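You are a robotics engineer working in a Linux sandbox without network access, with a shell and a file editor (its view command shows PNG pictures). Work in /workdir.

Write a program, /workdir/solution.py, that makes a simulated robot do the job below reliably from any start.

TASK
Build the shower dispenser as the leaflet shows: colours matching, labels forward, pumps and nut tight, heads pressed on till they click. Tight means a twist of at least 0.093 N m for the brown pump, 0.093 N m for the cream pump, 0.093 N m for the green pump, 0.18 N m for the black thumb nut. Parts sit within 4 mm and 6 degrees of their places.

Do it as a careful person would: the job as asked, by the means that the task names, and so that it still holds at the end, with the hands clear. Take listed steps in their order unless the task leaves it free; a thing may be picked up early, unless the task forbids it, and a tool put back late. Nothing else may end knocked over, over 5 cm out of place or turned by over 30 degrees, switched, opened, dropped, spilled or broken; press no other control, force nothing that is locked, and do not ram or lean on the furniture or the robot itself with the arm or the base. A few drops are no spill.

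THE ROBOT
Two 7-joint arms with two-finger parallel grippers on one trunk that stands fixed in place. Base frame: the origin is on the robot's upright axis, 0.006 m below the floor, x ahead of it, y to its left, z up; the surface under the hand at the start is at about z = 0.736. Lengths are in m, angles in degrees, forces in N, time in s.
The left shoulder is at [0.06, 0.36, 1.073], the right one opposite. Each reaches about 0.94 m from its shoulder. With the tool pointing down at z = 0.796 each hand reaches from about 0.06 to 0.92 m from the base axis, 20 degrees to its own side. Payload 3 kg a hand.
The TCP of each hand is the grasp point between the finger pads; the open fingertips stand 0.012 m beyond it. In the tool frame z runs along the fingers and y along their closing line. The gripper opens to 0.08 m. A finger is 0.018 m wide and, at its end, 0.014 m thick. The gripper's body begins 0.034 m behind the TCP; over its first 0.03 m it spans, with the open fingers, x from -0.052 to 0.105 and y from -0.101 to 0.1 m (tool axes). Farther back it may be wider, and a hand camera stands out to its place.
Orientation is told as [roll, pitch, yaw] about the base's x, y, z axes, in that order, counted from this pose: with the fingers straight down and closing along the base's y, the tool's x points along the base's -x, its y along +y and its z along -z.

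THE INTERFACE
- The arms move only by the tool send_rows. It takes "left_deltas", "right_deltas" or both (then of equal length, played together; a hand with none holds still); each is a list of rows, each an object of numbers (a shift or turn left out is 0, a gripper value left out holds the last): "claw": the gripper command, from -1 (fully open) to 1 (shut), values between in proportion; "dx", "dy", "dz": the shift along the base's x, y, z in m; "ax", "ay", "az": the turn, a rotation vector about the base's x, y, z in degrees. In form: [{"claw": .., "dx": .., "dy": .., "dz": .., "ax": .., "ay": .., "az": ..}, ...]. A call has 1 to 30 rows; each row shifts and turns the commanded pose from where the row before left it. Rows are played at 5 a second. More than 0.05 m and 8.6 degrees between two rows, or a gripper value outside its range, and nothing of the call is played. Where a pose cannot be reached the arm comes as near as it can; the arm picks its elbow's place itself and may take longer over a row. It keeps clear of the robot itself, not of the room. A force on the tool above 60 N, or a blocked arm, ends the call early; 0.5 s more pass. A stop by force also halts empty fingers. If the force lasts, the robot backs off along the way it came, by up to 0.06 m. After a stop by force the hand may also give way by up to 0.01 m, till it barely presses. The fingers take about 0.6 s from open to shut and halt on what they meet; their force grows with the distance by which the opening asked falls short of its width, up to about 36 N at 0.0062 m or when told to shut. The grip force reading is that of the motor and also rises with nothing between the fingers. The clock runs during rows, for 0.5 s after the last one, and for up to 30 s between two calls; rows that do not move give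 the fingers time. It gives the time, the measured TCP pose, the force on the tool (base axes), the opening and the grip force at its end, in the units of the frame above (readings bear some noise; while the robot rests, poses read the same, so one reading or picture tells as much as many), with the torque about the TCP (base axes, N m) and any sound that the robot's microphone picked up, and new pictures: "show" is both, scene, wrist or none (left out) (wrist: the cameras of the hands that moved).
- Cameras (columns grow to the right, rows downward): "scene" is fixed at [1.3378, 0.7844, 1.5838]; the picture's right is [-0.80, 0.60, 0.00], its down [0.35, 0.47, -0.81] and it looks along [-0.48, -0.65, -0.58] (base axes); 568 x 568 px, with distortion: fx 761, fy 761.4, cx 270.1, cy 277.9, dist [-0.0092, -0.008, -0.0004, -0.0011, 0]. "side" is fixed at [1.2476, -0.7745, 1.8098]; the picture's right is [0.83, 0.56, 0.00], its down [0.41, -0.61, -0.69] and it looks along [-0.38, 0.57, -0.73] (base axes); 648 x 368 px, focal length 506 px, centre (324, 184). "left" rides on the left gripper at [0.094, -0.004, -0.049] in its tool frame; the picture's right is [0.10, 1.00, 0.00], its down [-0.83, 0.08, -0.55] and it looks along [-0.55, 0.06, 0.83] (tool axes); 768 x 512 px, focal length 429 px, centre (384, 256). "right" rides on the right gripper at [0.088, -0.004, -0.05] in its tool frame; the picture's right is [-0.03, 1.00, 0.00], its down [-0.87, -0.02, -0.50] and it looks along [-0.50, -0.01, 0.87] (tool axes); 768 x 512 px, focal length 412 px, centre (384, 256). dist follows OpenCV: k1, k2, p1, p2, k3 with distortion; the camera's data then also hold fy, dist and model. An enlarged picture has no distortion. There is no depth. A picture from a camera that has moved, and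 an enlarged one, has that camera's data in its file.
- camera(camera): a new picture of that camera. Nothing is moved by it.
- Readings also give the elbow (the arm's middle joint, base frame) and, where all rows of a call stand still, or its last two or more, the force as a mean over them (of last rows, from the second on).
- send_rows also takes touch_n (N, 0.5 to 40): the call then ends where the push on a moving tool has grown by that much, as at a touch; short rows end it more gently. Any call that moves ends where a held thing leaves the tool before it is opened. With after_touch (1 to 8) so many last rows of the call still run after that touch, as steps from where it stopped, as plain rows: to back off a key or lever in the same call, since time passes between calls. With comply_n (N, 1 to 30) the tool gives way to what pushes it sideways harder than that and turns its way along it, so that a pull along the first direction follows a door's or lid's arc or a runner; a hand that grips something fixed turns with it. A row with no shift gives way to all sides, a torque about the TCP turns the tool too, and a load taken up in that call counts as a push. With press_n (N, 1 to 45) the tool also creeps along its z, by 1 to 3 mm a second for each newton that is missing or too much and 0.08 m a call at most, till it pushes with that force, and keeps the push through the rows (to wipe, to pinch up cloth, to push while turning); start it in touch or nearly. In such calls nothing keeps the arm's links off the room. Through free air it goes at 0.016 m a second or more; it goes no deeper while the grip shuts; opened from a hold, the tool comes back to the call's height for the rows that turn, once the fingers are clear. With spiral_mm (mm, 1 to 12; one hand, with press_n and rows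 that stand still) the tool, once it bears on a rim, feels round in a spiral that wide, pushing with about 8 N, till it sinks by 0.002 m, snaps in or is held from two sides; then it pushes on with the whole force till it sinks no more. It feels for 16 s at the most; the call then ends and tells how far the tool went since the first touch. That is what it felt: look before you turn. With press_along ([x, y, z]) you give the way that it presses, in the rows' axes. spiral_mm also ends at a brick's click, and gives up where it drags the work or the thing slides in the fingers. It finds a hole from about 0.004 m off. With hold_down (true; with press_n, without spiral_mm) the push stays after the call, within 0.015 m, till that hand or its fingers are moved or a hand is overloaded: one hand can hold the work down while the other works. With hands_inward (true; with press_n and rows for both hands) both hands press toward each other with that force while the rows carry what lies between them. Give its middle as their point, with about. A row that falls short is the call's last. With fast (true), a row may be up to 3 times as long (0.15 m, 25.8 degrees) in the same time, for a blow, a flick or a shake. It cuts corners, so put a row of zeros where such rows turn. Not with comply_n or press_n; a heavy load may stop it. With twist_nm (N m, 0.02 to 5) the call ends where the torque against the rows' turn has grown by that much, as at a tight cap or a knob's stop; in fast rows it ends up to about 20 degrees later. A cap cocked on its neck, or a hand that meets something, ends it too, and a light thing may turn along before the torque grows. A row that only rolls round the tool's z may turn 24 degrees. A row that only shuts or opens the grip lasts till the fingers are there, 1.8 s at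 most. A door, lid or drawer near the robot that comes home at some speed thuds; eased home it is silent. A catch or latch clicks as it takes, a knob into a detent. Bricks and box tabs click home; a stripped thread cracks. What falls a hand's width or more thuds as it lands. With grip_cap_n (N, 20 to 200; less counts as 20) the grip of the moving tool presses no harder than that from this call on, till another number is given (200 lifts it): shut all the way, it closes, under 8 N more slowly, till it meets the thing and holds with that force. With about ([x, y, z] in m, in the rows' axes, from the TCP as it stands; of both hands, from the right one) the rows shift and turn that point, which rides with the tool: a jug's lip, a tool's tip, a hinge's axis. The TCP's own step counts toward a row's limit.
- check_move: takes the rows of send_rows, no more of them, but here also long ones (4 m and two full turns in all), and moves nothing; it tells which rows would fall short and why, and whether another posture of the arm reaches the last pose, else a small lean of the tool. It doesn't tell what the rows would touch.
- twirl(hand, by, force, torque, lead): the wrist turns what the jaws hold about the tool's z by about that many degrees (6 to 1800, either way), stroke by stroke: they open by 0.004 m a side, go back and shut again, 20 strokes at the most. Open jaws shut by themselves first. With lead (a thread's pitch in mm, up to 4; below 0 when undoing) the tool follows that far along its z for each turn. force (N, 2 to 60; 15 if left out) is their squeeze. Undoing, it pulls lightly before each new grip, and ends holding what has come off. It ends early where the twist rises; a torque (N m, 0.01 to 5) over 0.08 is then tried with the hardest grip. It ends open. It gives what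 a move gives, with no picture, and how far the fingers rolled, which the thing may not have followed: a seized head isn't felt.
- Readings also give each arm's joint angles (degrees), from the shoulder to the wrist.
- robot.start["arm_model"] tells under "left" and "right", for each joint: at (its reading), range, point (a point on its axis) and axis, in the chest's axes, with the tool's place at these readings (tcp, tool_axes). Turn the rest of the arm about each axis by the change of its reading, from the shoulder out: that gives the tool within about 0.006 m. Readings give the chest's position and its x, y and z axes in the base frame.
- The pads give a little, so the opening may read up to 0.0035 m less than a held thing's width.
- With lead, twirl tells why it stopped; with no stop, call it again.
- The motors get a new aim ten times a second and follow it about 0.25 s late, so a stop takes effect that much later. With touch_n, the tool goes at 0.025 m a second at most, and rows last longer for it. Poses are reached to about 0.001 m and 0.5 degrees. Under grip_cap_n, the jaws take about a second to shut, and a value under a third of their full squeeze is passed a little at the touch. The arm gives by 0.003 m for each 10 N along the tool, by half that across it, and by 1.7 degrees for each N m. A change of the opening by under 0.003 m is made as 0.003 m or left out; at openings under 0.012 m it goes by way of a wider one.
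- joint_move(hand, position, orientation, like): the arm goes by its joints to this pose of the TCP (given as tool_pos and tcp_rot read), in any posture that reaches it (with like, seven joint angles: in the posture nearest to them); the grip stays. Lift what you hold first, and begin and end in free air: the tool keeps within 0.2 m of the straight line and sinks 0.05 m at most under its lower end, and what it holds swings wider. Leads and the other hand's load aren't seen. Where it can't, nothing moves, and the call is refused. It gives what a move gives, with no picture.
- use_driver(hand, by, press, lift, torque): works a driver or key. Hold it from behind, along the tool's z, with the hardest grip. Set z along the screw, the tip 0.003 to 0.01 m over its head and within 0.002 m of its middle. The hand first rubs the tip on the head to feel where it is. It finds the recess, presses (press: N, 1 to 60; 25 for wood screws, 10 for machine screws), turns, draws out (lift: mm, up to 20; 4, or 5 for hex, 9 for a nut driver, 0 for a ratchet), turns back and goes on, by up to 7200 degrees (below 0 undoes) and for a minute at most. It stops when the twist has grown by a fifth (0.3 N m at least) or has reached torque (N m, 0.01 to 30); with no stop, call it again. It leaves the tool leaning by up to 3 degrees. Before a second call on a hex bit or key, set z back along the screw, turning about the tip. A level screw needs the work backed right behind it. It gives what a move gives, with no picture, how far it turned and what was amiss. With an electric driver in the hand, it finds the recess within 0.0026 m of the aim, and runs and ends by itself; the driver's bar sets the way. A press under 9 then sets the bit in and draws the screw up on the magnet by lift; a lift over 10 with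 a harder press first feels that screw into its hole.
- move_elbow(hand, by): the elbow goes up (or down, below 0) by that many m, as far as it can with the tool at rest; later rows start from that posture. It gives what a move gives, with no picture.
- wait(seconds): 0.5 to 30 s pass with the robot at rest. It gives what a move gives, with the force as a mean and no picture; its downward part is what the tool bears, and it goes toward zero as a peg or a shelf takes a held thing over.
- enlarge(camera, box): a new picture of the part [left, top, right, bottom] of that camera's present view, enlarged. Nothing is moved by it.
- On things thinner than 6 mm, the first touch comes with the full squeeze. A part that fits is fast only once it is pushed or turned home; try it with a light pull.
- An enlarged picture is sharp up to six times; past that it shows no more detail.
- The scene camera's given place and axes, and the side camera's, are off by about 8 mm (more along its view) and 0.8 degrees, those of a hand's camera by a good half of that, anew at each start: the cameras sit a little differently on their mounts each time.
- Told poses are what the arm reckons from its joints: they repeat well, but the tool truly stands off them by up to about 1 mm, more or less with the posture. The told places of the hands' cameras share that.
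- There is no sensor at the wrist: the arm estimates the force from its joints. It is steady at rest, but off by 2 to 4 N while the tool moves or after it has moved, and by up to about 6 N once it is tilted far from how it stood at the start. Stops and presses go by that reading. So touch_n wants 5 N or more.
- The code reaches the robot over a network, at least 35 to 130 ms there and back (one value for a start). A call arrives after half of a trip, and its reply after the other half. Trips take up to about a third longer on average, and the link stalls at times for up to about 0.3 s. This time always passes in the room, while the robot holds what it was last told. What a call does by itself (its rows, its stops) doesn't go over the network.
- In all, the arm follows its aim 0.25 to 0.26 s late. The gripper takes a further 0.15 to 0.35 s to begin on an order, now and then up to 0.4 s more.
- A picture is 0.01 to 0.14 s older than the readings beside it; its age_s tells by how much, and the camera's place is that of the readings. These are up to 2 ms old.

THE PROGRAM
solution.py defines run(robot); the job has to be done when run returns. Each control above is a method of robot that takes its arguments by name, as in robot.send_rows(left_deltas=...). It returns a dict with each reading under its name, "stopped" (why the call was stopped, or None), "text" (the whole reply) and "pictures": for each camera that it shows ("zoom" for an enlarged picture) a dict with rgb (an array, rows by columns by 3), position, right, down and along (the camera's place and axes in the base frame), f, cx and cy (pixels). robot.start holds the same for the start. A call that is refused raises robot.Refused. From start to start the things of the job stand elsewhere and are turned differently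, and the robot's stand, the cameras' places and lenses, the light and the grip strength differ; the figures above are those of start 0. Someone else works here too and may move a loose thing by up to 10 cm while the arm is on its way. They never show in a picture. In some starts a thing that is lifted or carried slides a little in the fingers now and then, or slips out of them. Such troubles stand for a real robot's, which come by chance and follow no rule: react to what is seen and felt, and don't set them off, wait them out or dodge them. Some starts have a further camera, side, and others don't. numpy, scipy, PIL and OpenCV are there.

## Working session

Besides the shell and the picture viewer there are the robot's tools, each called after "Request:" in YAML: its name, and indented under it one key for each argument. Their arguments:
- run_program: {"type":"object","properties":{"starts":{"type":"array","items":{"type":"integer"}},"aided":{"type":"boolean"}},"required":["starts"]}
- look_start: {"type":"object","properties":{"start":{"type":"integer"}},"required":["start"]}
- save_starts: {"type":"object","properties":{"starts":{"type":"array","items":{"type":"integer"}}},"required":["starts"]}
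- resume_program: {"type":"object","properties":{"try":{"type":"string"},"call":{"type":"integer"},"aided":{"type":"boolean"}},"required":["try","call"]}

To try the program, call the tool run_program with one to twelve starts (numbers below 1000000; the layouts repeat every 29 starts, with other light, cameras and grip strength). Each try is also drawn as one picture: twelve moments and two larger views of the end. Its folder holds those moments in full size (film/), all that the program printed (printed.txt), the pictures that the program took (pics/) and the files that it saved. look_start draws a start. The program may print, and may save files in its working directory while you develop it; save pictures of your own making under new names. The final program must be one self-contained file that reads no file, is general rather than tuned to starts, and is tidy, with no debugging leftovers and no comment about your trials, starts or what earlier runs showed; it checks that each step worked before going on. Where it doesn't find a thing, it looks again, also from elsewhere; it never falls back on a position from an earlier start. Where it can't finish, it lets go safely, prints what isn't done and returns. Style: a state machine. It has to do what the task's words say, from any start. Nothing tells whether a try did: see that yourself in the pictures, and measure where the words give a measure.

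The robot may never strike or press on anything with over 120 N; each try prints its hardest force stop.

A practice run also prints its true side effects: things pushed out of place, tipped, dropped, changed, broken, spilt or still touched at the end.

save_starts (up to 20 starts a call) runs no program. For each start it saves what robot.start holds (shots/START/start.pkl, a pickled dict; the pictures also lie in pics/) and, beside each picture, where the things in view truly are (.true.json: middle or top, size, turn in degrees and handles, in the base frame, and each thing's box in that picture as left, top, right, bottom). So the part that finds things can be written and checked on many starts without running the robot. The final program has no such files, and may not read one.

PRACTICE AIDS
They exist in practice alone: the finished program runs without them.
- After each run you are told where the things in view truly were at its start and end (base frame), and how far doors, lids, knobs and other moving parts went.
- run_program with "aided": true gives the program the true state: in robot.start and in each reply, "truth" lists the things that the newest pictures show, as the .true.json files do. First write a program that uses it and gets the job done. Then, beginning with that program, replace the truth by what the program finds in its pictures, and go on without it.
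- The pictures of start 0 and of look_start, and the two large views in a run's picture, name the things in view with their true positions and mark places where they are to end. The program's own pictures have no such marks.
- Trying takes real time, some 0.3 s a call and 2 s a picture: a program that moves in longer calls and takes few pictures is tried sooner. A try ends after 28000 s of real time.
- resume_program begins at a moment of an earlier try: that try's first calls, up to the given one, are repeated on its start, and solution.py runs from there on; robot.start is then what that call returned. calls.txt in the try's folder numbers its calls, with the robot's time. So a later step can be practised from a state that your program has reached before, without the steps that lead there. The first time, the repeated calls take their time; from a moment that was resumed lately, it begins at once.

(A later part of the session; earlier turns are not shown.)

```bash
cd /workdir && cat src/a_geometry.py; cat dev/dj.py
```

```text
import copy
import itertools
import warnings
from dataclasses import dataclass, replace
from functools import cache, cached_property

import cv2
import numpy as np
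from scipy import ndimage, special
from scipy.spatial import ConvexHull, cKDTree
from scipy.spatial.transform import Rotation

MM = 0.001
X, Y, Z = np.eye(3)
ALL_ROUND, SQUARE = np.arange(0, 360, 10), (0, 90, 180, 270)
HANDS = ("left", "right")
COLOURS = ("brown", "cream", "green")
STEPS = ("bottle", "pump", "plate", "nut", "head")


# ---------------------------------------------------------------- poses

def unit(v):
    v = np.asarray(v, float)
    return v / np.maximum(np.linalg.norm(v, axis=-1, keepdims=True), 1e-12)


def norm(v):
    return np.linalg.norm(v, axis=-1)


def angle(a, b):
    """The angle between directions, in degrees."""
    return np.degrees(np.arccos(np.clip((unit(a) * unit(b)).sum(-1), -1, 1)))


def pose(rotation=np.eye(3), position=(0, 0, 0)):
    rotation, position = np.asarray(rotation), np.asarray(position)
    out = np.zeros(np.broadcast_shapes(rotation.shape[:-2], position.shape[:-1]) + (4, 4))
    out[..., :3, :3], out[..., :3, 3], out[..., 3, 3] = rotation, position, 1
    return out


def shift(vector):
    return pose(position=vector)


def turn(axis, degrees):
    vector = np.radians(np.asarray(degrees, float))[..., None] * unit(axis)
    return pose(Rotation.from_rotvec(vector).as_matrix())


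def about(point, motion):
    """The same motion, taken about this point instead of the origin."""
    return shift(point) @ motion @ shift(-np.asarray(point))


def swing(a, b):
    """The shortest turn that takes direction a to direction b."""
    axis = np.cross(a, b)
    return turn(axis if norm(axis) > 1e-9 else np.cross(a, [0.3, 0.5, 0.7]), angle(a, b))


def frame(z, y, position=(0, 0, 0)):
    """A pose with this z axis and its y axis as near to y as can be."""
    z, x = np.broadcast_arrays(unit(z), unit(np.cross(y, z)))
    return pose(np.stack([x, np.cross(z, x), z], -1), position)


def inverse(T):
    back = np.swapaxes(T[..., :3, :3], -1, -2)
    return pose(back, -(back @ T[..., :3, 3:])[..., 0])


def apply(T, points):
    points = np.asarray(points, float)
    if points.ndim == 1:
        return T[..., :3, :3] @ points + T[..., :3, 3]
    return points @ np.swapaxes(T[..., :3, :3], -1, -2) + T[..., None, :3, 3]


def nudged(T, step):
    """T shifted by step[:3] and turned about its own origin by the rotation vector step[3:]."""
    step = np.asarray(step)
    return pose(Rotation.from_rotvec(step[..., 3:6]).as_matrix() @ T[..., :3, :3], T[..., :3, 3] + step[..., :3])


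def difference(A, B):
    """The step with which nudged() takes A to B."""
    spin = Rotation.from_matrix(B[..., :3, :3] @ np.swapaxes(A[..., :3, :3], -1, -2)).as_rotvec()
    return np.concatenate([B[..., :3, 3] - A[..., :3, 3], spin], -1)


def apart(A, B, metres, degrees):
    """How far apart two poses are, where a shift of so many metres or a turn of so many degrees counts as one."""
    return norm(difference(A, B) / np.repeat([metres, np.radians(degrees)], 3))


def line(A, B, metres, degrees):
    """Poses on the straight way from A (left out) to B, at most so far apart."""
    step = difference(A, B)
    count = int(max(norm(step[:3]) / metres, np.degrees(norm(step[3:])) / degrees)) + 1
    return nudged(A, np.linspace(0, 1, count + 1)[1:, None] * step)


def along(ways, step=0.012):
    """Offsets along ways that lead from zero through their corners."""
    corners = np.concatenate([np.zeros_like(ways[..., :1, :]), ways], -2)
    legs = [np.linspace(a, b, int(norm(b - a).max(initial=0) / step) + 2)[1:]
            for a, b in itertools.pairwise(np.moveaxis(corners, -2, 0))]
    return np.concatenate([corners[None, ..., 0, :]] + legs)


def tilt(T):
    return angle(T[..., :3, 2], Z)


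def heading(direction):
    return np.degrees(np.arctan2(direction[..., 1], direction[..., 0]))


def compass(degrees):
    a = np.radians(degrees)
    return np.stack([np.cos(a), np.sin(a), np.zeros_like(a)], -1)


def wrap(degrees, period=360):
    return (degrees + period / 2) % period - period / 2


# ---------------------------------------------------------------- shapes

def box(xs, ys, zs):
    return np.array(list(itertools.product(xs, ys, zs)), float)


def ring(radius, z, x=0.0, y=0.0, sides=32):
    return radius * compass(np.arange(sides) * 360 / sides) + [x, y, z]


def lathe(profile, x=0.0, y=0.0, sides=32):
    return np.vstack([ring(radius, z, x, y, sides) for radius, z in profile])


def oblong(half_x, half_y, z, radius=0.0, x=0.0, y=0.0):
    """The outline of a level rectangle with rounded corners."""
    arcs = []
    for k, (sx, sy) in enumerate([(1, 1), (-1, 1), (-1, -1), (1, -1)]):
        arc = radius * compass(90 * k + np.linspace(0, 90, 5 if radius else 1))
        arcs.append(arc + [x + sx * (half_x - radius), y + sy * (half_y - radius), z])
    return np.vstack(arcs)


def thinned(points, grain):
    return points[np.unique(np.round(points / grain), axis=0, return_index=True)[1]]


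class Shape:
    """Convex solids, given by their corners, and outlines drawn on their faces (holes, print).

    Sizes come in millimetres and are multiplied by scale. The shape keeps samples of its edges,
    to be compared with pictures, and of its skin, to keep the robot clear of it.
    """

    def __init__(self, solids, marks=(), scale=1.0, spacing=2.0, grain=2.5):
        self.solids, self.planes, self.grain = [], [], grain * MM
        self._triangles = []
        edges = []
        for corners in solids:
            edges += self._add_solid(np.asarray(corners) * MM * scale)
        for outline, normal in marks:
            outline = np.asarray(outline) * MM * scale
            edges += [(a, b, normal, normal, True) for a, b in zip(outline, np.roll(outline, 1, 0))]
        self._sample_edges(edges, spacing * MM * scale)
        self.corners = np.vstack(self.solids or self.points)
        self.middle = (self.corners.min(0) + self.corners.max(0)) / 2
        self.radius = norm(self.corners - self.middle).max()

    def _add_solid(self, corners):
        hull = ConvexHull(corners)
        self.solids.append(corners[hull.vertices])
        self.planes.append(np.unique(hull.equations.round(6), axis=0))
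        self._triangles += list(corners[hull.simplices])
        normals, edges = hull.equations[:, :3], {}
        for face, (triangle, neighbours) in enumerate(zip(hull.simplices, hull.neighbors)):
            for k, other in enumerate(neighbours):
                bend = normals[face] @ normals[other]
                if face < other and bend < 0.99999:
                    a, b = sorted((triangle[k - 1], triangle[k - 2]))
                    edges[a, b] = (corners[a], corners[b], normals[face], normals[other], bend < 0.5)
        return [edges[key] for key in sorted(edges)]

    def _sample_edges(self, edges, spacing):
        a, b, one, two, sharp = (np.array(column) for column in zip(*edges))
        counts = np.maximum(np.round(norm(b - a) / spacing), 1).astype(int)
        edge = np.repeat(np.arange(len(a)), counts)
        along = np.concatenate([(np.arange(n) + 0.5) / n for n in counts])
        points = a[edge] + along[:, None] * (b - a)[edge]
        bare = np.ones(len(points), bool)
        for out, back in ((one[edge], two[edge]), (two[edge], one[edge])):
            probe = points + 0.2 * MM * out - 0.05 * MM * back
            for planes in self.planes:
                bare &= (probe @ planes[:, :3].T + planes[:, 3]).max(1) > 0
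        edge = edge[bare]
        self.points, self.tangents, self.sharp = points[bare], unit(b - a)[edge], sharp[edge]
        self.one, self.two = one[edge], two[edge]
        self.lengths = (norm(b - a) / counts / spacing)[edge]

    @cached_property
    def skin(self):
        points = []
        for triangle in self._triangles:
            sides = norm(np.roll(triangle, 1, 0) - np.roll(triangle, 2, 0))
            tip, a, b = np.roll(triangle, -sides.argmin(), 0)
            base = np.linspace(a, b, int(1.5 * sides.min() / self.grain) + 2)
            points.append(np.linspace(base, tip, int(1.5 * sides.max() / self.grain) + 2).reshape(-1, 3))
        points = np.vstack([self.corners, self.points[self.sharp]] + points)
        return thinned(points, self.grain)

    def outline(self, eyes):
        """Which edge samples show from each eye, leaving aside what hides them."""
        one, two = (eyes @ normals.T > (normals * self.points).sum(1) for normals in (self.one, self.two))
        return (one != two) | (self.sharp & one)

    def hides(self, points, eye, swell=0.0):
        """Which points this shape, grown by swell, hides from eye."""
        sight = eye - points
        reach = norm(sight)
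        sight = sight / reach[:, None]
        hidden = np.zeros(len(points), bool)
        for corners, planes in zip(self.solids, self.planes):
            middle = corners.mean(0)
            near = ~hidden & (norm(np.cross(middle - points, sight)) < norm(corners - middle).max() + 2 * swell)
            if near.any():
                height = points[near] @ planes[:, :3].T + planes[:, 3] - swell + 0.05 * MM
                rate = sight[near] @ planes[:, :3].T + 1e-12
                crossing = -height / rate
                enter = np.where(rate < 0, crossing, 0).max(1).clip(0)
                leave = np.where(rate > 0, crossing, np.inf).min(1)
                hidden[near] = enter < np.minimum(leave, reach[near])
        return hidden


class Body:
    """A shape at a place."""

    def __init__(self, shape, place=None):
        self.shape, self.pose = shape, place

    @property
    def middle(self):
        return apply(self.pose, self.shape.middle)

    def move(self, step, riders=()):
        """Nudges the body, and with it the bodies that ride on it."""
        motion = about(self.pose[:3, 3], nudged(np.eye(4), step))
        for body in (self, *riders):
            body.pose = motion @ body.pose

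    def hides(self, points, eye, swell=0.0):
        if norm(np.cross(self.middle - eye, unit(points - eye))).min(initial=9) > self.shape.radius + swell:
            return np.zeros(len(points), bool)
        back = inverse(self.pose)
        return self.shape.hides(apply(back, points), apply(back, eye), swell)

    def clearances(self, points, most):
        """How far each point is outside the body, counted up to most; below zero inside it."""
        local, gaps = apply(inverse(self.pose), points), np.full(points.shape[:-1], most)
        for corners, planes in zip(self.shape.solids, self.shape.planes):
            near = ((local > corners.min(0) - most) & (local < corners.max(0) + most)).all(-1)
            gaps[near] = np.minimum(gaps[near], (local[near] @ planes[:, :3].T + planes[:, 3]).max(1))
        return gaps
"""dev only: appended after the built program; logs states, true errors, overlays and light snapshots"""
import sys; sys.path[:0]=['/workdir/dev']
from harness import Logged,overlay
import pickle,time,traceback,os
TN={'bottle':'dispenser bottle','pump':'pump','head':'pump head'}
def tname(p): return {'plate':'lock plate','nut':'black thumb nut'}.get(p.kind) or f'{p.colour} {TN[p.kind]}'
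def terr(job,p):
    t=job.robot.truth.get(tname(p))
    if p.pose is None: return 'LOST'+(str(t['centre']) if t else '')
    s='tilt %.1f'%tilt(p.pose)
    if t: s+='/%s err %s yaw %.1f'%(t.get('tilt'),((p.middle-t['centre'])/MM).round(1),wrap(heading(p.pose[:3,0])-t['yaw']))
    m=job.scene.misfit(p)
    return s+(' misfit %.1f %.1f %.1f'%m if m[0]<15 else '')
def snap(job):
    S=job.scene
    if S.fixture is None: return None
    return dict(n=job.robot.n,unit=S.unit,fix=S.fixture.pose,holder=S.holder.pose,table=S.table,order=S.order,mishaps=list(S.mishaps),furn=[(b.shape.solids,b.pose) for b in S.furniture[2:]],
      parts={k:{a:v for a,v in p.__dict__.items() if a!='shape'} for k,p in S.parts.items()},part=job.part and (job.part.kind,job.part.colour),
      hands=[dict(pose=h.pose,aim=h.aim,posture=h.posture,width=h.width,hold=h.hold,grip=h.grip and h.grip.__dict__,mount=dict(h.mount.__dict__),load=h.load and (h.load.kind,h.load.colour)) for h in job.hands])
STATES=[n for n,f in Job.__dict__.items() if callable(f) and n not in('run','__init__')]
def wrapstate(name):
    f=getattr(Job,name)
    def g(self,*a):
        if a: return f(self,*a)
        self.robot.state=name; t0=time.process_time(); self.snaps.append((name,snap(self)))
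        print(f"[{len(self.snaps)-1}] {name.upper()} {self.part.name if self.part else ''} t={self.robot.clock:.0f}")
        if sum(n=='recover' for n,_ in self.snaps)>int(open('/workdir/LIMIT').read()): raise KeyboardInterrupt
        try: return f(self)
        finally:
            p,m,S=self.part,self.move,self.scene; o=[]
            if name=='survey' and S.fixture: o=[f'\n      {q.name} {terr(self,q)} {q.faced}' for q in S.parts.values()]+[[q.name for q in self.to_shift],S.unit,len(S.furniture)]
            if name=='plan' and m: o=[m.purpose,m.hand.name,'lean %.0f w %.1f cost %.1f'%(m.grip.leans,m.grip.widths/MM,m.cost),(m.grip.poses[:3,3]/S.unit).round(0)]
            if name in('inspect','approach','gauge','aim','search'): o=[terr(self,p),p.faced]
            if name in('insert','press','tighten','push') and p.pose is not None: o=['misfit %.1f %.1f %.1f'%S.misfit(p),p.fastened]
            if name=='judge': o=['DONE' if p.done else '']
            t=self.robot.truth.get('dispenser holder')
            if name in('aim','inspect') and t: o+=['holder err',((S.holder.middle-t['centre'])/MM).round(1),round(wrap(heading(S.holder.pose[:3,0])-t['yaw']),1)]
            if name=='aim' and m.purpose=='seat': o+=['mate',((m.goal-S.seat(p))[:2,3]/MM).round(1)]
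            if name in('gauge','aim') and m.hand.load: o+=['hold',(difference(inverse(m.grip.poses),m.hand.hold)*([1e3]*3+[57.3]*3)).round(1)]
            if o or time.process_time()-t0>3: print('    =',*o,'cpu %.0f'%(time.process_time()-t0))
            pickle.dump((self.start0,self.snaps,self.shots),open('snaps.pkl','wb'))
    g.__name__=name; setattr(Job,name,g)
for n in STATES: wrapstate(n)
_pic=Hand.picture
def picture(self):
    v=_pic(self); job=self.robot.job; flush(job); job.last=(v,f'{self.robot.n:04d}_{self.robot.state}')
    job.shots.append(dict(n=self.robot.n,k=len(job.snaps)-1,hand=self.name,told=v.told,f=v.f,tool=v.tool,width=v.width,truth=dict(self.robot.truth)))
    return v
def flush(job): pass
Hand.picture=picture
def run(robot):
    real=sys.stdout; sys.stdout=open('log.txt','w',buffering=1); t0=time.time()
    r=Logged(robot); job=r.job=Job(r); job.snaps,job.shots=[],[]
    job.start0={k:v for k,v in robot.start.items() if k!='pictures'}; job.start0['pictures']={n:{**p,'rgb':p['rgb'][:1,:1]} for n,p in robot.start['pictures'].items()}
    try: job.run(job.survey)
    except KeyboardInterrupt: print('STOPPED')
    except Exception: traceback.print_exc(file=sys.stdout)
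    print('END t=%.0f real %.0f'%(r.clock,time.time()-t0)); sys.stdout=real
    L=open('log.txt').read().splitlines(); print(*[l[:110] for l in L if l.startswith('Trouble')][:6],*L[-2:],sep='\n')
```

```bash
cd /workdir && cat src/c_vision.py
```

```text
from b_models import *
# ---------------------------------------------------------------- pictures

class Mount:
    """What is known of one camera: the correction of its told place, and how it shows the board and the table."""

    def __init__(self):
        self.pose, self.board, self.wood = np.eye(4), np.log([110, 125, 110]), np.array([0.4, 0.24, -0.2])


class View:
    """A picture with its camera."""

    def __init__(self, picture, mount=None, tool=None, width=None):
        self.rgb, self.f = np.ascontiguousarray(picture["rgb"]), picture["f"]
        self.centre = np.array([picture["cx"], picture["cy"]]) - 0.5
        self.size = np.array(self.rgb.shape[1::-1])
        axes = np.array([picture["right"], picture["down"], picture["along"]]).T
        self.told = pose(Rotation.from_matrix(axes).as_matrix(), picture["position"])
        self.mount, self.slack, self.tool, self.width = mount or Mount(), np.zeros(6), tool, width
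        self.blinds = [] if tool is None else [Body(gripper_shape(width), tool)]

    @cached_property
    def smooth(self):
        return cv2.GaussianBlur(self.rgb.astype(np.float32), (0, 0), 0.8)

    @property
    def pose(self):
        return nudged(self.told @ self.mount.pose, self.slack)

    @property
    def eye(self):
        return self.pose[:3, 3]

    def project(self, points):
        """Pixels and depths of points."""
        place = self.pose
        local = (points - place[:3, 3]) @ place[:3, :3]
        return self.centre + self.f * local[..., :2] / np.maximum(local[..., 2:], 1e-3), local[..., 2]

    def within(self, pixels, border=4):
        return ((pixels > border) & (pixels < self.size - 1 - border)).all(-1)

    def sees(self, points, bodies=(), swell=1 * MM):
        seen, eye = self.within(self.project(points)[0]), self.eye
        for body, margin in [(b, 3 * MM) for b in self.blinds] + [(b, swell) for b in bodies]:
            seen[seen] = ~body.hides(points[seen], eye, margin)
        return seen

    def colours(self, points):
        return sample(self.smooth, self.project(points)[0])

    def balance(self, board, wood):
        """Takes the colours at these points of the board and of the table as the measure of all others."""
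        if len(board) > 20:
            self.mount.board = np.median(np.log(self.colours(board) + 8), axis=0)
        self.board = self.mount.board
        if len(board) > 20 and len(wood) > 20:
            self.mount.wood = np.median(self.hues(wood), axis=1)
        self.wood = self.mount.wood

    def hues(self, points):
        """Light, redness and blueness at these points, as logarithms against the board's."""
        red, green, blue = np.moveaxis(np.log(self.colours(points) + 8) - self.board, -1, 0)
        return (red + green + blue) / 3, red - green, blue - green

    def shows(self, colour, points):
        """How likely it is that this colour is what shows at each point."""
        (light, red, blue), (wood_light, wood_red, wood_blue) = self.hues(points), self.wood
        margins = {"green": (-0.08 - red - blue, 0.05 - red, 0.02 - blue),
                   "brown": (red - max(0.2, wood_red - 0.03), (wood_light - 0.15 - light) / 3),
                   "cream": ((light - 0.1) / 3, 0.55 * (wood_red - wood_blue) + 0.04 - red + blue, red + blue - 0.03),
                   "black": ((-0.12 - light) / 3, red + blue - 0.08, blue + 0.05),
                   "steel": (red + blue - 0.07, blue + 0.04, red - 0.02),
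                   "blue": (blue - 0.08, 0.04 - red)}[colour]
        return special.expit(np.array(margins) / 0.02).prod(0)

    def fingertips(self):
        """The trace of the camera's own fingertips, which does not depend on where the arm stands."""
        rigid = copy.copy(self)
        rigid.slack, rigid.blinds = np.zeros(6), []
        return traces(Body(fingertip_shape(self.width), self.tool), [rigid])

    @cached_property
    def edge_distances(self):
        """For eight directions, the distance from each pixel to an edge that runs that way, in quarter pixels."""
        roots = 2 * np.sqrt(cv2.GaussianBlur(self.smooth, (0, 0), 0.7) + 15)
        grey = unit(roots)
        slopes = [cv2.Sobel(roots, -1, *order, scale=0.25) for order in ((1, 0), (0, 1))]
        gx, gy = (2.4 * g - 1.4 * grey * (g * grey).sum(-1, keepdims=True) for g in slopes)
        double = ((gx + 1j * gy) ** 2).mean(-1)
        slope = 100 * np.sqrt(double)
        edges = cv2.Canny(slope.real.astype(np.int16), slope.imag.astype(np.int16), 35, 75, L2gradient=True) > 0
        way = np.angle(-double, deg=True) / 2
        maps = [cv2.distanceTransform(np.uint8(~edges | (np.abs(wrap(way - 22.5 * k, 180)) > 24)), cv2.DIST_L2, 3)
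                for k in range(8)]
        return np.uint8(np.minimum(maps, 63) * 4)

    def edges(self, pixels, normals, reach):
        """Offsets along the normals to the likeliest edge within reach pixels, and how clear each is (0 to 1)."""
        steps = np.arange(-np.ceil(reach) - 2, np.ceil(reach) + 2.5)
        aside = np.array([-1.5, 0, 1.5])[:, None, None, None] * (normals[:, ::-1] * [1, -1])[:, None]
        strips = sample(self.smooth, pixels[:, None] + steps[:, None] * normals[:, None] + aside)
        middle = strips.mean(0)
        across = contrast(middle[:, 2:], middle[:, :-2])
        sideways = contrast(strips[0], strips[2])[:, 2:-2] / 1.5
        before, here, after = across[:, :-2], across[:, 1:-1], across[:, 2:]
        strength = here / np.sqrt(middle[:, 2:-2].mean(-1) + 15)
        clear = ((here >= before) & (here > after) & (here > 1.7 * sideways)) * strength ** 2 / (strength ** 2 + 0.4)
        best = (clear * (1 + 0.1 * np.log1p(strength)) * np.exp(-(steps[2:-2] / reach) ** 2)).argmax(1)
        a, b, c, clear = (values[np.arange(len(best)), best] for values in (before, here, after, clear))
        return steps[best + 2] + np.clip(0.5 * (a - c) / np.minimum(a - 2 * b + c, -1e-6), -0.5, 0.5), clear


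def sample(image, pixels):
    flat = np.clip(pixels, -9999, 9999).reshape(-1, 2).astype(np.float32)
    padded = np.vstack([flat, np.zeros((256 - len(flat) % 256, 2), np.float32)]).reshape(-1, 256, 2)
    values = cv2.remap(image, padded, None, cv2.INTER_LINEAR, borderMode=cv2.BORDER_REPLICATE)
    return values.reshape((-1,) + image.shape[2:])[:len(flat)].reshape(pixels.shape[:-1] + image.shape[2:])


def contrast(a, b):
    """How much two colours differ; a change of hue counts for more than a change of light."""
    change, grey = a - b, a + b + 1
    light = np.einsum("...k,...k", change, grey) ** 2 / np.einsum("...k,...k", grey, grey)
    return np.sqrt(np.maximum(light + 6 * (np.einsum("...k,...k", change, change) - light), 0) / 3)


class Trace:
    """The edges of a body that a view should show."""

    def __init__(self, body, view, others=(), most=400):
        self.body, self.view = body, view
        shape, eye = body.shape, apply(inverse(body.pose), view.eye)
        index = np.flatnonzero(shape.outline(eye))
        index = index[view.within(view.project(apply(body.pose, shape.points[index]))[0])]
        stride = len(index) // most + 1
        index = index[::stride]
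        index = index[~shape.hides(shape.points[index], eye)]
        self.index = index[view.sees(apply(body.pose, shape.points[index]), [b for b in others if b is not body])]
        sight = unit(eye - shape.points[self.index])
        self.lengths = shape.lengths[self.index] * norm(np.cross(shape.tangents[self.index], sight))

    def match(self, reach, growth=1.0):
        """Seeks each edge within reach metres of where it should be."""
        body, view = self.body, self.view
        self.points = apply(body.pose, body.shape.points[self.index] * growth)
        self.pixels, depths = view.project(self.points)
        ahead = view.project(self.points + 1e-4 * body.shape.tangents[self.index] @ body.pose[:3, :3].T)[0]
        self.normals = unit(ahead - self.pixels)[:, ::-1] * [1, -1]
        self.reach = float(np.clip(reach * view.f / np.median(depths), 1.5, 40))
        self.offsets, self.clear = view.edges(self.pixels, self.normals, self.reach)
        spread = 0.35 * self.reach
        self.weights = self.lengths * self.clear / (1 + (self.offsets / spread) ** 2) / (spread + 0.5) ** 2
        slant = ((self.pixels - view.centre) * self.normals).sum(1) / view.f
        self.slopes = np.c_[self.normals, -slant] * (view.f / depths[:, None]) @ view.pose[:3, :3].T
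        return self

    def rates(self, origin):
        """Pixels of offset for each unit of a shift, and of a turn about origin."""
        return np.c_[self.slopes, np.cross(self.points - origin, self.slopes)]

    @property
    def hits(self):
        return self.clear * np.exp(-(self.offsets / (0.75 * self.reach)) ** 2)


def traces(body, views, others=(), most=400):
    return [trace for trace in (Trace(body, view, others, most) for view in views) if len(trace.index) > 5]


def agreement(body, views, others=(), reach=1.5 * MM):
    """The share of the body's edges that the views confirm."""
    matched = [trace.match(reach) for trace in traces(body, views, others)]
    return sum(t.hits @ t.lengths for t in matched) / (sum(t.lengths.sum() for t in matched) + 5)


def likeness(shape, poses, moves, views, others=(), blur=3 * MM):
    """A quick guess of agreement() for each of many poses near one place, after each of these moves."""
    centre = apply(poses, shape.middle).mean(0)
    falloff = np.arange(256, dtype=np.float32) / 4
    hits, total = np.zeros((len(poses), len(moves))), np.full(len(poses), 1e-6)
    for view in views:
        middle, depth = view.project(centre)
        if depth < 0.03 or not view.within(middle, -shape.radius * view.f / depth):
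            continue
        eyes = apply(inverse(poses), view.eye)
        weights = shape.outline(eyes) * shape.lengths * np.sqrt(1.001 - (unit(eyes) @ shape.tangents.T) ** 2)
        sums, count = weights.sum(1), 64
        marks = (np.cumsum(sums) - sums)[:, None] + sums[:, None] * (np.arange(count) + 0.5) / count
        index = np.searchsorted(np.cumsum(weights), marks) % weights.shape[1]
        points = apply(poses, shape.points[index])
        pixels = view.project(points)[0]
        ahead = view.project(apply(poses, (shape.points + 1e-4 * shape.tangents)[index]))[0]
        way = np.round(heading(ahead - pixels) / 22.5).astype(np.int32) % 8
        seen = view.sees(points.reshape(-1, 3), others).reshape(index.shape).astype(np.float32)
        spots = pixels.round().astype(np.int32) @ np.int32([1, view.size[0]]) + way * np.int32(view.size.prod())
        steps = (view.project(centre + moves)[0] - middle).round().astype(np.int32) @ np.int32([1, view.size[0]])
        near = np.exp(-(falloff * np.float32(depth / (blur * view.f))) ** 2)
        found = near[view.edge_distances.take(spots[..., None] + steps, mode="clip")]
        hits += (seen[:, None] @ found)[:, 0]
        total += seen.sum(1)
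    return hits / (0.7 * total + 0.3 * total.max() + 5)[:, None]


def likeliest(shape, poses, moves, *sight):
    scores = likeness(shape, poses, moves, *sight) - norm(moves)
    which, move = np.unravel_index(scores.argmax(), scores.shape)
    return shift(moves[move]) @ poses[which]


# How far a body may be off its supposed pose, along and about three axes.
FREE = (0.01, 0.01, 0.01, 0.3, 0.3, 0.3)
LEVEL = (0.01, 0.01, 1e-6, 1e-6, 1e-6, 0.3)
NUDGED = (0.003, 0.003, 1e-6, 1e-6, 1e-6, 0.05)
SHIFTED = (0.003, 0.003, 0.0003, 1e-6, 1e-6, 1e-6)
PINCHED = (0.002, 0.001, 0.002, 0.02, 0.1, 0.05)


def fit(body, views, reaches, others=(), freedom=FREE, axes=np.eye(3), stretch=False, riders=()):
    """Moves a body, with the riders on it, till its edges lie on those of the views.

    reaches: how far edges are sought (mm), round by round. With stretch the body may also seem larger or
    smaller than its shape; gives that factor.
    """
    first, growth = body.pose, 1.0
    both = np.kron(np.eye(2), axes)
    prior = np.eye(7) * (400 if stretch else 1e14)
    prior[:6, :6] = both @ np.diag(np.array(freedom) ** -2.0) @ both.T
    for reach in reaches:
        shown = [trace for member in (body, *riders) for trace in traces(member, views, others)]
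        for _ in range(2):
            normal, pull, origin = prior.copy(), prior[:, :6] @ difference(body.pose, first), body.pose[:3, 3]
            for trace in shown:
                trace.match(reach * MM, growth)
                rates = np.c_[trace.rates(origin), (trace.slopes * (trace.points - origin)).sum(1)]
                normal += rates.T @ (rates * trace.weights[:, None])
                pull += rates.T @ (trace.weights * trace.offsets)
            step = np.linalg.solve(normal, pull)
            growth += step[6]
            body.move(step, riders)
    return growth


# ---------------------------------------------------------------- the fixture

TABLE_HEIGHT = 0.736
SLACK = np.array([0.5 * MM] * 3 + [0.001] * 3)


def find_board(views):
    """A rough pose of the work board: the large oblong that is greener and darker than the wood round it."""
    cell = 0.008
    xs, ys = np.arange(0.1, 1.3, cell), np.arange(-1.0, 1.0, cell)
    floor = np.stack(np.meshgrid(xs, ys, [TABLE_HEIGHT], indexing="ij"), -1)[:, :, 0]
    votes, counts = np.zeros((2,) + floor.shape[:2], np.float32)
    for view in views:
        pixels = view.project(floor)[0]
        seen = view.within(pixels)
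        colour = np.log(sample(cv2.blur(view.smooth, (5, 5)), pixels) + 4)
        green, light = colour[..., 1] - colour[..., 0], colour[..., 0]
        if seen.sum() > 500:
            wood = seen & (light >= np.percentile(light[seen], 60))
            green, light = green - np.median(green[wood]), light - np.median(light[wood])
            votes += seen * np.where((green > 0.07) & (light < -0.25) & (light > -1.4), 1, -1)
            counts += seen
    votes /= np.maximum(counts, 1)
    patch = np.stack(np.meshgrid(*[np.arange(-55, 56) * cell] * 2, [0], indexing="ij"), -1)[:, :, 0]
    half = np.array([np.ptp(BOARD_X), np.ptp(BOARD_Y)]) * MM / 2
    best = (-np.inf, None)
    for yaw in range(0, 180, 2):
        outside = (np.abs(patch @ turn(Z, yaw)[:3, :2]) - half).max(-1)
        mask = (outside < 0) * 1.0 - ((outside > 0.01) & (outside < 0.06))
        score = cv2.filter2D(votes, -1, (mask / np.abs(mask).sum()).astype(np.float32), borderType=cv2.BORDER_CONSTANT)
        if score.max() > best[0]:
            best = (score.max(), shift(floor.reshape(-1, 3)[score.argmax()]) @ turn(Z, yaw))
    return best[1] if best[0] > 0.25 else None


def calibrate(fixture, views, tips, reaches, others=()):
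    """Fits the places of the cameras and, given fingertips to go by, the fixture's pose and size. Gives its growth."""
    mounts = list({id(view.mount): view.mount for view in views}.values())
    growth = 1.0
    for reach in reaches:
        shown = traces(fixture, views, others, 900)
        slack = SLACK if reach < 4 else SLACK / 100
        spreads = np.concatenate([[0.02, 0.02, 0.02, 1e-7, 1e-7, 0.1, 0.05] if tips else [1e-7] * 7]
                                 + [[0.004] * 3 + [0.01] * 3] * len(mounts) + [slack] * len(shown))
        for _ in range(2):
            normal = np.diag(spreads ** -2.0)
            pull = -normal @ np.concatenate([np.zeros(7)] + [difference(np.eye(4), m.pose) for m in mounts]
                                            + [trace.view.slack for trace in shown])
            for k, trace in enumerate(shown):
                trace.match(reach * MM, growth)
                camera, origin = trace.view.pose, fixture.pose[:3, 3]
                own = -trace.rates(camera[:3, 3])
                rates = np.c_[trace.rates(origin), (trace.slopes * (trace.points - origin)).sum(1),
                              own @ np.kron(np.eye(2), camera[:3, :3]), own]
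                at = np.r_[0:7, 7 + 6 * mounts.index(trace.view.mount) + np.arange(6),
                           7 + 6 * (len(mounts) + k) + np.arange(6)]
                normal[np.ix_(at, at)] += rates.T @ (rates * trace.weights[:, None])
                pull[at] += rates.T @ (trace.weights * trace.offsets)
            for trace in tips:
                camera = trace.match(MM).view.pose
                rates = -trace.rates(camera[:3, 3]) @ np.kron(np.eye(2), camera[:3, :3])
                at = 7 + 6 * mounts.index(trace.view.mount) + np.arange(6)
                normal[np.ix_(at, at)] += rates.T @ (rates * trace.weights[:, None])
                pull[at] += rates.T @ (trace.weights * trace.offsets)
            step = np.linalg.solve(normal, pull)
            fixture.pose, growth = nudged(fixture.pose, step), growth * (1 + step[6])
            steps = step[7:].reshape(-1, 6)
            for mount, move in zip(mounts, steps):
                mount.pose = mount.pose @ nudged(np.eye(4), move)
            for trace, move in zip(shown, steps[len(mounts):]):
                trace.view.slack = trace.view.slack + move
    return growth


def seat_camera(tips):
    """Shifts a hand's camera till it sees its own fingertips where they are."""
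    body, mount = tips[0].body, tips[0].view.mount
    mount.pose = np.eye(4)
    depths, moves = box([0], [0], np.arange(-18, 19) * MM), box(*[np.arange(-14, 14, 0.5) * MM] * 2, [0])
    score = -(norm(depths[:, None] + moves) / 0.04) ** 2 * len(tips)
    for trace in tips:
        axes = trace.view.pose[:3, :3].T
        score += likeness(body.shape, shift(depths @ axes) @ trace.body.pose, moves @ axes, [trace.view], blur=0.6 * MM)
    depth, move = np.unravel_index(score.argmax(), score.shape)
    mount.pose = shift(-depths[depth] - moves[move])


def find_fixture(rough, views):
    """The fixture and the kit's scale, or None. This calibrates the cameras of the views."""
    tips = [trace for view in views for trace in view.fingertips()]
    for least, scale in itertools.product((0.68, 0.55), (1.0, 1.06, 0.95)):
        for view in views:
            view.slack = np.zeros(6)
        for mount in {trace.view.mount for trace in tips}:
            seat_camera([trace for trace in tips if trace.view.mount is mount])
        board = Body(board_shape(scale), rough @ shift([0, -np.mean(BOARD_Y) * MM, 0]))
        for reaches in ((35, 25, 18), (15, 12, 8, 5)):
            scale *= calibrate(board, views, tips, reaches)
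            board.shape = board_shape(scale)
        shape = fixture_shape(scale)
        ways = [Body(shape, about(board.middle, turn(Z, yaw)) @ board.pose) for yaw in (0, 180)]
        fixture = max(ways, key=lambda body: agreement(body, views, reach=5 * MM))
        for reaches in ((8, 6, 4), (3, 2, 1.2)):
            scale *= calibrate(fixture, views, tips, reaches)
            fixture.shape = fixture_shape(scale)
        if agreement(fixture, views) > least:
            return fixture, scale
    return None


# ---------------------------------------------------------------- the things round the board

def edge_support(starts, ends, views):
    """How well the views show a straight edge between each of these pairs of points."""
    points = np.linspace(*np.broadcast_arrays(starts, ends), 24)
    hits = total = 0
    for view in views:
        pixels = view.project(points)[0]
        seen = view.within(pixels)
        way = np.round(heading(pixels[-1] - pixels[0]) / 22.5).astype(int) % 8
        column, row = np.moveaxis(np.clip(pixels.round(), 0, view.size - 1).astype(int), -1, 0)
        hits = hits + (seen * np.exp(-(view.edge_distances[way, row, column] / 8) ** 2)).sum(0)
        total = total + seen.sum(0)
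    return hits / (total + 20)


def find_leaflet(table, views):
    """The leaflet on its stand behind the board. table is the fixture's frame, lowered to the table's top."""
    places = table @ shift(box([0], np.arange(0.125, 0.3, 0.002), [0]))[:, None] @ turn(Z, np.arange(-15, 15, 0.5))
    support = edge_support(apply(places, -0.17 * X), apply(places, 0.17 * X), views)
    foot = places[np.unravel_index(support.argmax(), support.shape)]
    ends = []
    for side in (-1, 1):
        corners = box(side * np.arange(0.08, 0.36, 0.001), [0], [0])
        support = edge_support(apply(foot, corners), apply(foot, corners + [0, 0.11, 0.204]), views)
        ends.append(corners[np.flatnonzero(support > 0.55 * support.max())[-1], 0] - side * 1.5 * MM)
    scale = (ends[1] - ends[0]) / 0.391
    leaflet = Body(leaflet_shape(scale), foot @ shift([np.mean(ends), 0.086 * scale, 0]))
    leaflet.shape = leaflet_shape(scale * fit(leaflet, views, (4, 3), freedom=LEVEL, stretch=True))
    return leaflet if 0.85 < scale < 1.35 else None


def find_basket(table, views):
    """The basket, by its rim round the blue cloth in it."""
    cells = box(np.arange(-0.9, 0.9, 0.01), np.arange(-0.4, 0.4, 0.01), [0.04])
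    blue = np.zeros(len(cells))
    for view in (view for view in views if view.tool is not None):
        blue += view.sees(apply(table, cells)) * (view.shows("blue", apply(table, cells)) - 0.5)
    if (blue > 0).sum() < 30:
        return None
    cloth = np.median(cells[blue > 0], axis=0) * [1, 1, 0]
    offsets, heights, best = np.arange(0.08, 0.2, 0.0015), np.arange(0.072, 0.105, 0.002), (0, None)
    for yaw in np.arange(-10, 11):
        place = table @ shift(cloth) @ turn(Z, yaw)
        sides, middles = place @ turn(Z, [0, 90, 180, 270]), box(offsets, [0], heights)
        support = edge_support(apply(sides, middles - 0.08 * Y), apply(sides, middles + 0.08 * Y), views)
        likely = np.abs(offsets - np.array([0.12, 0.155, 0.12, 0.155])[:, None]) < 0.04
        support = (support.reshape(4, len(offsets), -1) + 0.3 * offsets[:, None]) * likely[..., None]
        score = support.max(1).sum(0)
        if score.max() > best[0]:
            east, north, west, south = offsets[support[..., score.argmax()].argmax(1)] + 2 * MM
            shape = basket_shape((east + west) / 2 / MM, (north + south) / 2 / MM, heights[score.argmax()] / MM + 1)
            best = (score.max(), Body(shape, place @ shift([(east - west) / 2, (north - south) / 2, 0])))
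    return best[1]
```

```bash
cd /workdir && cat dev/harness.py; cat tools/lg.py; cat dev/rp.py; ls runs | tail -8; python tools/lg.py 025_start2 -q | head -150
```

```text
"""dev only: logging wrapper round the robot, checkpoints, overlays"""
import numpy; numpy.set_printoptions(suppress=True,legacy='1.25',linewidth=200)
import pickle,time,json,os,re,sys,cv2,numpy as np
class Logged:
    def __init__(s,robot):
        s.r=robot; s.start=robot.start; s.Refused=robot.Refused; s.n=0; s.clock=0; s.state=''; s.truth={t['name']:t for t in robot.start.get('truth',[])}
    def __getstate__(s): return {'start':s.start,'n':s.n,'truth':s.truth}
    def __setstate__(s,d): s.__dict__.update(d)
    def __getattr__(s,name):
        if name.startswith('_') or name=='r': raise AttributeError(name)
        def call(**k):
            s.n+=1
            if os.path.exists('STOP') or os.path.exists('/workdir/STOP'): raise KeyboardInterrupt
            r=getattr(s.r,name)(**k); s.clock=r.get('clock',s.clock)
            s.truth.update({t['name']:t for t in r.get('truth') or []})
            h=k.get('hand') or ('left' if 'left_deltas' in k else 'right' if 'right_deltas' in k else None)
            if h and (name!='joint_move' or r['stopped'] or 'heard' in r['text']):
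                rows=k.get(h+'_deltas',[]); d=[round(1000*sum(x.get(a,0) for x in rows),1) for a in ('dx','dy','dz')]
                opt={a:b for a,b in k.items() if not a.endswith('deltas') and a not in('hand','like','position','orientation')}
                if rows and 'claw' in rows[0]: opt['w']=round(40*(1-rows[0]['claw']),1)
                extra=[l for l in r['text'].splitlines() if l.strip() and not re.match(r'(left|right|stopped|clock|chest|truth|Played \d+ of|played)',l)]
                print(f"   #{s.n} {h[0]} {name[:5]} {d if any(d) else ''} {opt or ''} z {r[h+'_tool_pos'][2]:.4f} F {r[h+'_ft_force']} Tz {r[h+'_ft_torque'][2]} w {1000*r[h+'_gripper_width']:.1f} g {r[h+'_grip_force']} {'STOP '+re.sub(r'; the commanded.*|stopped in | \(.* hand\)','',r['stopped']).replace('the force on the tool changed by as much as was asked','touch') if r['stopped'] else ''} | {' '.join(extra)[:260]}".replace("'",''),flush=True)
            return r
        return call
def overlay(ns,name,view,bodies,others=None):
    img=view.rgb.copy()
    for b in bodies:
        if b.pose is None: continue
        t=ns['Trace'](b,view,bodies if others is None else others,4000)
        for p in view.project(ns['apply'](b.pose,b.shape.points[t.index]))[0]: cv2.circle(img,tuple(np.round(p*8).astype(int).tolist()),7,(255,0,255),-1,cv2.LINE_AA,3)
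    os.makedirs('ov',exist_ok=True); cv2.imwrite(f'ov/{name}.jpg',img[...,::-1],[cv2.IMWRITE_JPEG_QUALITY,92])
def checkpoint(job,tag):
    pickle.dump(job,open(f'ck_{job.robot.n}.pkl','wb')); print('CHECKPOINT',job.robot.n,tag,flush=True)
def restore(robot,path):
    job=pickle.load(open(path,'rb')); job.robot.r=robot; job.robot.Refused=robot.Refused
    r=robot.wait(seconds=0.5); job.robot.n+=1
    for h in job.hands: h.note(r)
    return job

def quiet():
    sys.stdout=open('log.txt','w',buffering=1)
# compact view of a run's log: lg.py RUN [from [to]] ; -v shows calls
import sys,glob,re
a=[x for x in sys.argv[1:] if x[0]!='-']; L=open(sorted(glob.glob(f'/workdir/runs/*{a[0]}'))[-1]+'/log.txt').read().splitlines()
lo,hi=(int(a[1]) if len(a)>1 else 1),(int(a[2]) if len(a)>2 else 9999); k=0; cur=''; out=[]; q='-q' in sys.argv
for l in L:
    m=re.match(r'\[(\d+)\] (\w+) (.*) t=(\d+)',l)
    if m: k=int(m[1]); cur=f'{k} {m[2][:5]} {m[3][:1]}{m[3].split()[-1][:2] if m[3] else ""}'; st=m[2]; pecks=0; continue
    if not lo<=k<=hi: continue
    if l.startswith('   #'):
        pecks+='touch_n: 6' in l
        if '-v' in sys.argv or re.search('heard|left the tool|60 N|blocked',l) and not(st=='PRESS' and 'click' in l and q): out.append(f'{k} '+re.sub(r'send_ | Tz \S+|\| $','',l.strip())[:170])
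    elif l.startswith('    ='):
        t=re.sub(r' cpu [0-9]$|True |holder err.*?\] \S+' if '-h' not in sys.argv else ' cpu [0-9]$','',l[5:]).strip(); t=re.sub(r'\s+',' ',t)
        if st=='INSERT': t+=f' pecks {pecks}'
        if t and not(q and st not in('PLAN','INSERT','TIGHTEN','PUSH','SEARCH') and 'LOST' not in t): out.append(cur+' '+t)
    else: out.append(f'{k} '+l[:170])
print('\n'.join(out))
"""offline replay of a dev run's snapshots and pictures"""
import sys,pickle,glob,time; sys.path[:0]=['/workdir/src','/workdir/tools']
import numpy; numpy.set_printoptions(suppress=True,legacy='1.25',linewidth=200)
from g_job import *
from common import grid
TN={'bottle':'dispenser bottle','pump':'pump','head':'pump head'}
def tname(p): return {'plate':'lock plate','nut':'black thumb nut'}.get(p.kind) or f'{p.colour} {TN[p.kind]}'
class Run:
    def __init__(s,name):
        s.dir=sorted(glob.glob(f'/workdir/runs/*{name}'))[-1]; s.start,s.snaps,s.shots=pickle.load(open(s.dir+'/snaps.pkl','rb')); s.Refused=KeyError
        s.files=sorted((f for f in glob.glob(s.dir+'/pics/*.png') if not f.split('/')[-1].startswith('000_')),key=lambda f:int(f.split('/')[-1].split('_')[0])); s.j=None
    def job(s,k):
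        d=s.snaps[k][1]
        if s.j is None:
            s.j=j=Job(s); S=j.scene; S.furnish(Body(None,d['fix']),d['unit']/MM)
            S.furniture+=[Body(Shape([c/MM for c in so],spacing=8,grain=5),p) for so,p in d['furn']]
        j=s.j; S=j.scene; S.fixture.pose,S.holder.pose,S.table,S.order,S.mishaps=d['fix'],d['holder'],d['table'],d['order'],list(d['mishaps'])
        for key,p in S.parts.items(): p.__dict__.update(d['parts'][key])
        for h,e in zip(j.hands,d['hands']):
            h.mount.__dict__.update(e['mount']); h.pose,h.aim,h.posture,h.width,h.hold=(e[a] for a in('pose','aim','posture','width','hold')); h.grip=e['grip'] and Grips(**e['grip']); h.load=e['load'] and S.parts[e['load']]
        j.part=d['part'] and S.parts[d['part']]
        return j
    def views(s,k):
        j=s.job(max(k,1)); out=[]
        for f,sh in zip(s.files,s.shots):
            if sh['k']==k:
                T=sh['told']; h=j.hands[HANDS.index(sh['hand'])]
                v=View(dict(rgb=cv2.imread(f)[...,::-1],f=sh['f'],cx=384,cy=256,right=T[:3,0],down=T[:3,1],along=T[:3,2],position=T[:3,3]),h.mount,sh['tool'],sh['width']); v.truth=sh['truth']; v.hand=h
                out.append(j.scene.balance(v))
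        return out
def draw(view,bodies,others=None,k=1,col=(255,0,255),img=None):
    img=cv2.resize(view.rgb,None,fx=k,fy=k,interpolation=cv2.INTER_CUBIC) if img is None else img
    for b in bodies:
        if b.pose is None: continue
        t=Trace(b,view,[o for o in (bodies if others is None else others) if o.pose is not None],3000)
        for p in (view.project(apply(b.pose,b.shape.points[t.index]))[0]+0.5)*k-0.5: cv2.circle(img,tuple(np.round(p*8).astype(int).tolist()),6,col,-1,cv2.LINE_AA,3)
    return img
def crop(img,view,point,half,k=1):
    c=np.clip(view.project(point)[0],half,view.size-half).astype(int)*k; return img[c[1]-half*k:c[1]+half*k,c[0]-half*k:c[0]+half*k]
def show(imgs,n=2,W=1150):
    g=grid([np.ascontiguousarray(i[...,::-1]) for i in imgs],n); k=min(1,W/g.shape[1]); cv2.imwrite('/workdir/v/a.png',cv2.resize(g,None,fx=k,fy=k,interpolation=cv2.INTER_AREA))
def err(p,v): t=v.truth[tname(p)]; return ((p.middle-t['centre'])/MM).round(1),round(wrap(heading(p.pose[:3,0])-t['yaw']),1),tilt(p.pose).round(1),t.get('tilt')
def D(a,b): return (difference(a,b)*([1e3]*3+[57.3]*3)).round(1)
if __name__=='__main__':
    R=Run(sys.argv[1]); out=[]
    for k in map(int,sys.argv[2:]):
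        vs=R.views(k); j=R.job(min(k+1,len(R.snaps)-1))
        for v in vs:
            if v.hand.load: v.hand.load.pose=v.tool@v.hand.hold
            out.append(draw(v,j.scene.bodies()))
    show(out)
021_start28
022_start28
023_start28
024_start0
024_start2
025_start0
025_start2
026_start2
4 PLAN bbo seat right lean 0 w 22.5 cost 0.6 [ 0. 0. 96.]
10 INSER bbo misfit 0.5 0.3 0.1 False pecks 1
17 PLAN gbo seat right lean 0 w 22.5 cost 0.7 [ 0. 0. 96.]
23 INSER gbo misfit 0.6 0.2 0.1 False pecks 1
30 PLAN cbo seat right lean 0 w 22.5 cost 0.6 [ 0. 0. 96.]
36 INSER cbo misfit 0.4 0.2 0.2 False pecks 1
43 PLAN gpu seat left lean 60 w 31.0 cost 2.5 [ 0. 4. 11.]
49 INSER gpu misfit 1.3 7.0 0.4 False pecks 11
51 TIGHT gpu misfit 2.0 1.3 0.0 cpu 0
57 PLAN cpu seat left lean 50 w 31.0 cost 3.0 [ 0. 4. 12.]
63 INSER cpu misfit 2.2 6.4 0.3 False pecks 2
65 TIGHT cpu misfit 1.1 1.0 0.0 cpu 0
71 PLAN bpu rack left lean 70 w 13.7 cost 3.0 [ 0. 3. 30.]
77 Trouble: the brown pump met something on its way down
82 Trouble: the brown pump met something on its way down
85 PLAN bpu rack left lean 63 w 14.5 cost 0.6 [-0. -1. 30.]
88 Trouble: the brown pump met something on its way down
98 PLAN bpu seat right lean 100 w 31.0 cost 4.5 [0. 2. 8.]
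104 INSER bpu misfit 0.6 5.9 0.1 False pecks 1
106 TIGHT bpu misfit 1.3 1.0 0.0 cpu 0
112 PLAN spl seat right lean 0 w 2.1 cost 0.8 [-31. -22. 18.]
118 INSER spl misfit 0.9 0.7 0.2 False pecks 1
125 PLAN bnu seat left lean 0 w 24.2 cost 1.3 [ 0. 0. 15.]
131 INSER bnu misfit 1.5 6.9 0.2 False pecks 6
133 TIGHT bnu misfit 1.4 2.3 0.0 cpu 0
139 PLAN che seat left lean 10 w 25.1 cost 1.1 [ 0. -1. 19.]
145 INSER che misfit 0.5 3.6 0.1 False pecks 1
146 #430 l  {press_n: 32, press_along: [0, 0, -1]} z 0.8856 F [-2.7, 3.3, 31.6] w 23.9 g 41.0  | heard: snap
151 PLAN che seat left lean 0 w 25.1 cost 0.3 [ 0. 0. 14.]
153 Trouble: the fingers did not get the cream head
154 STOPPED
154 END t=1133 real 1264
```

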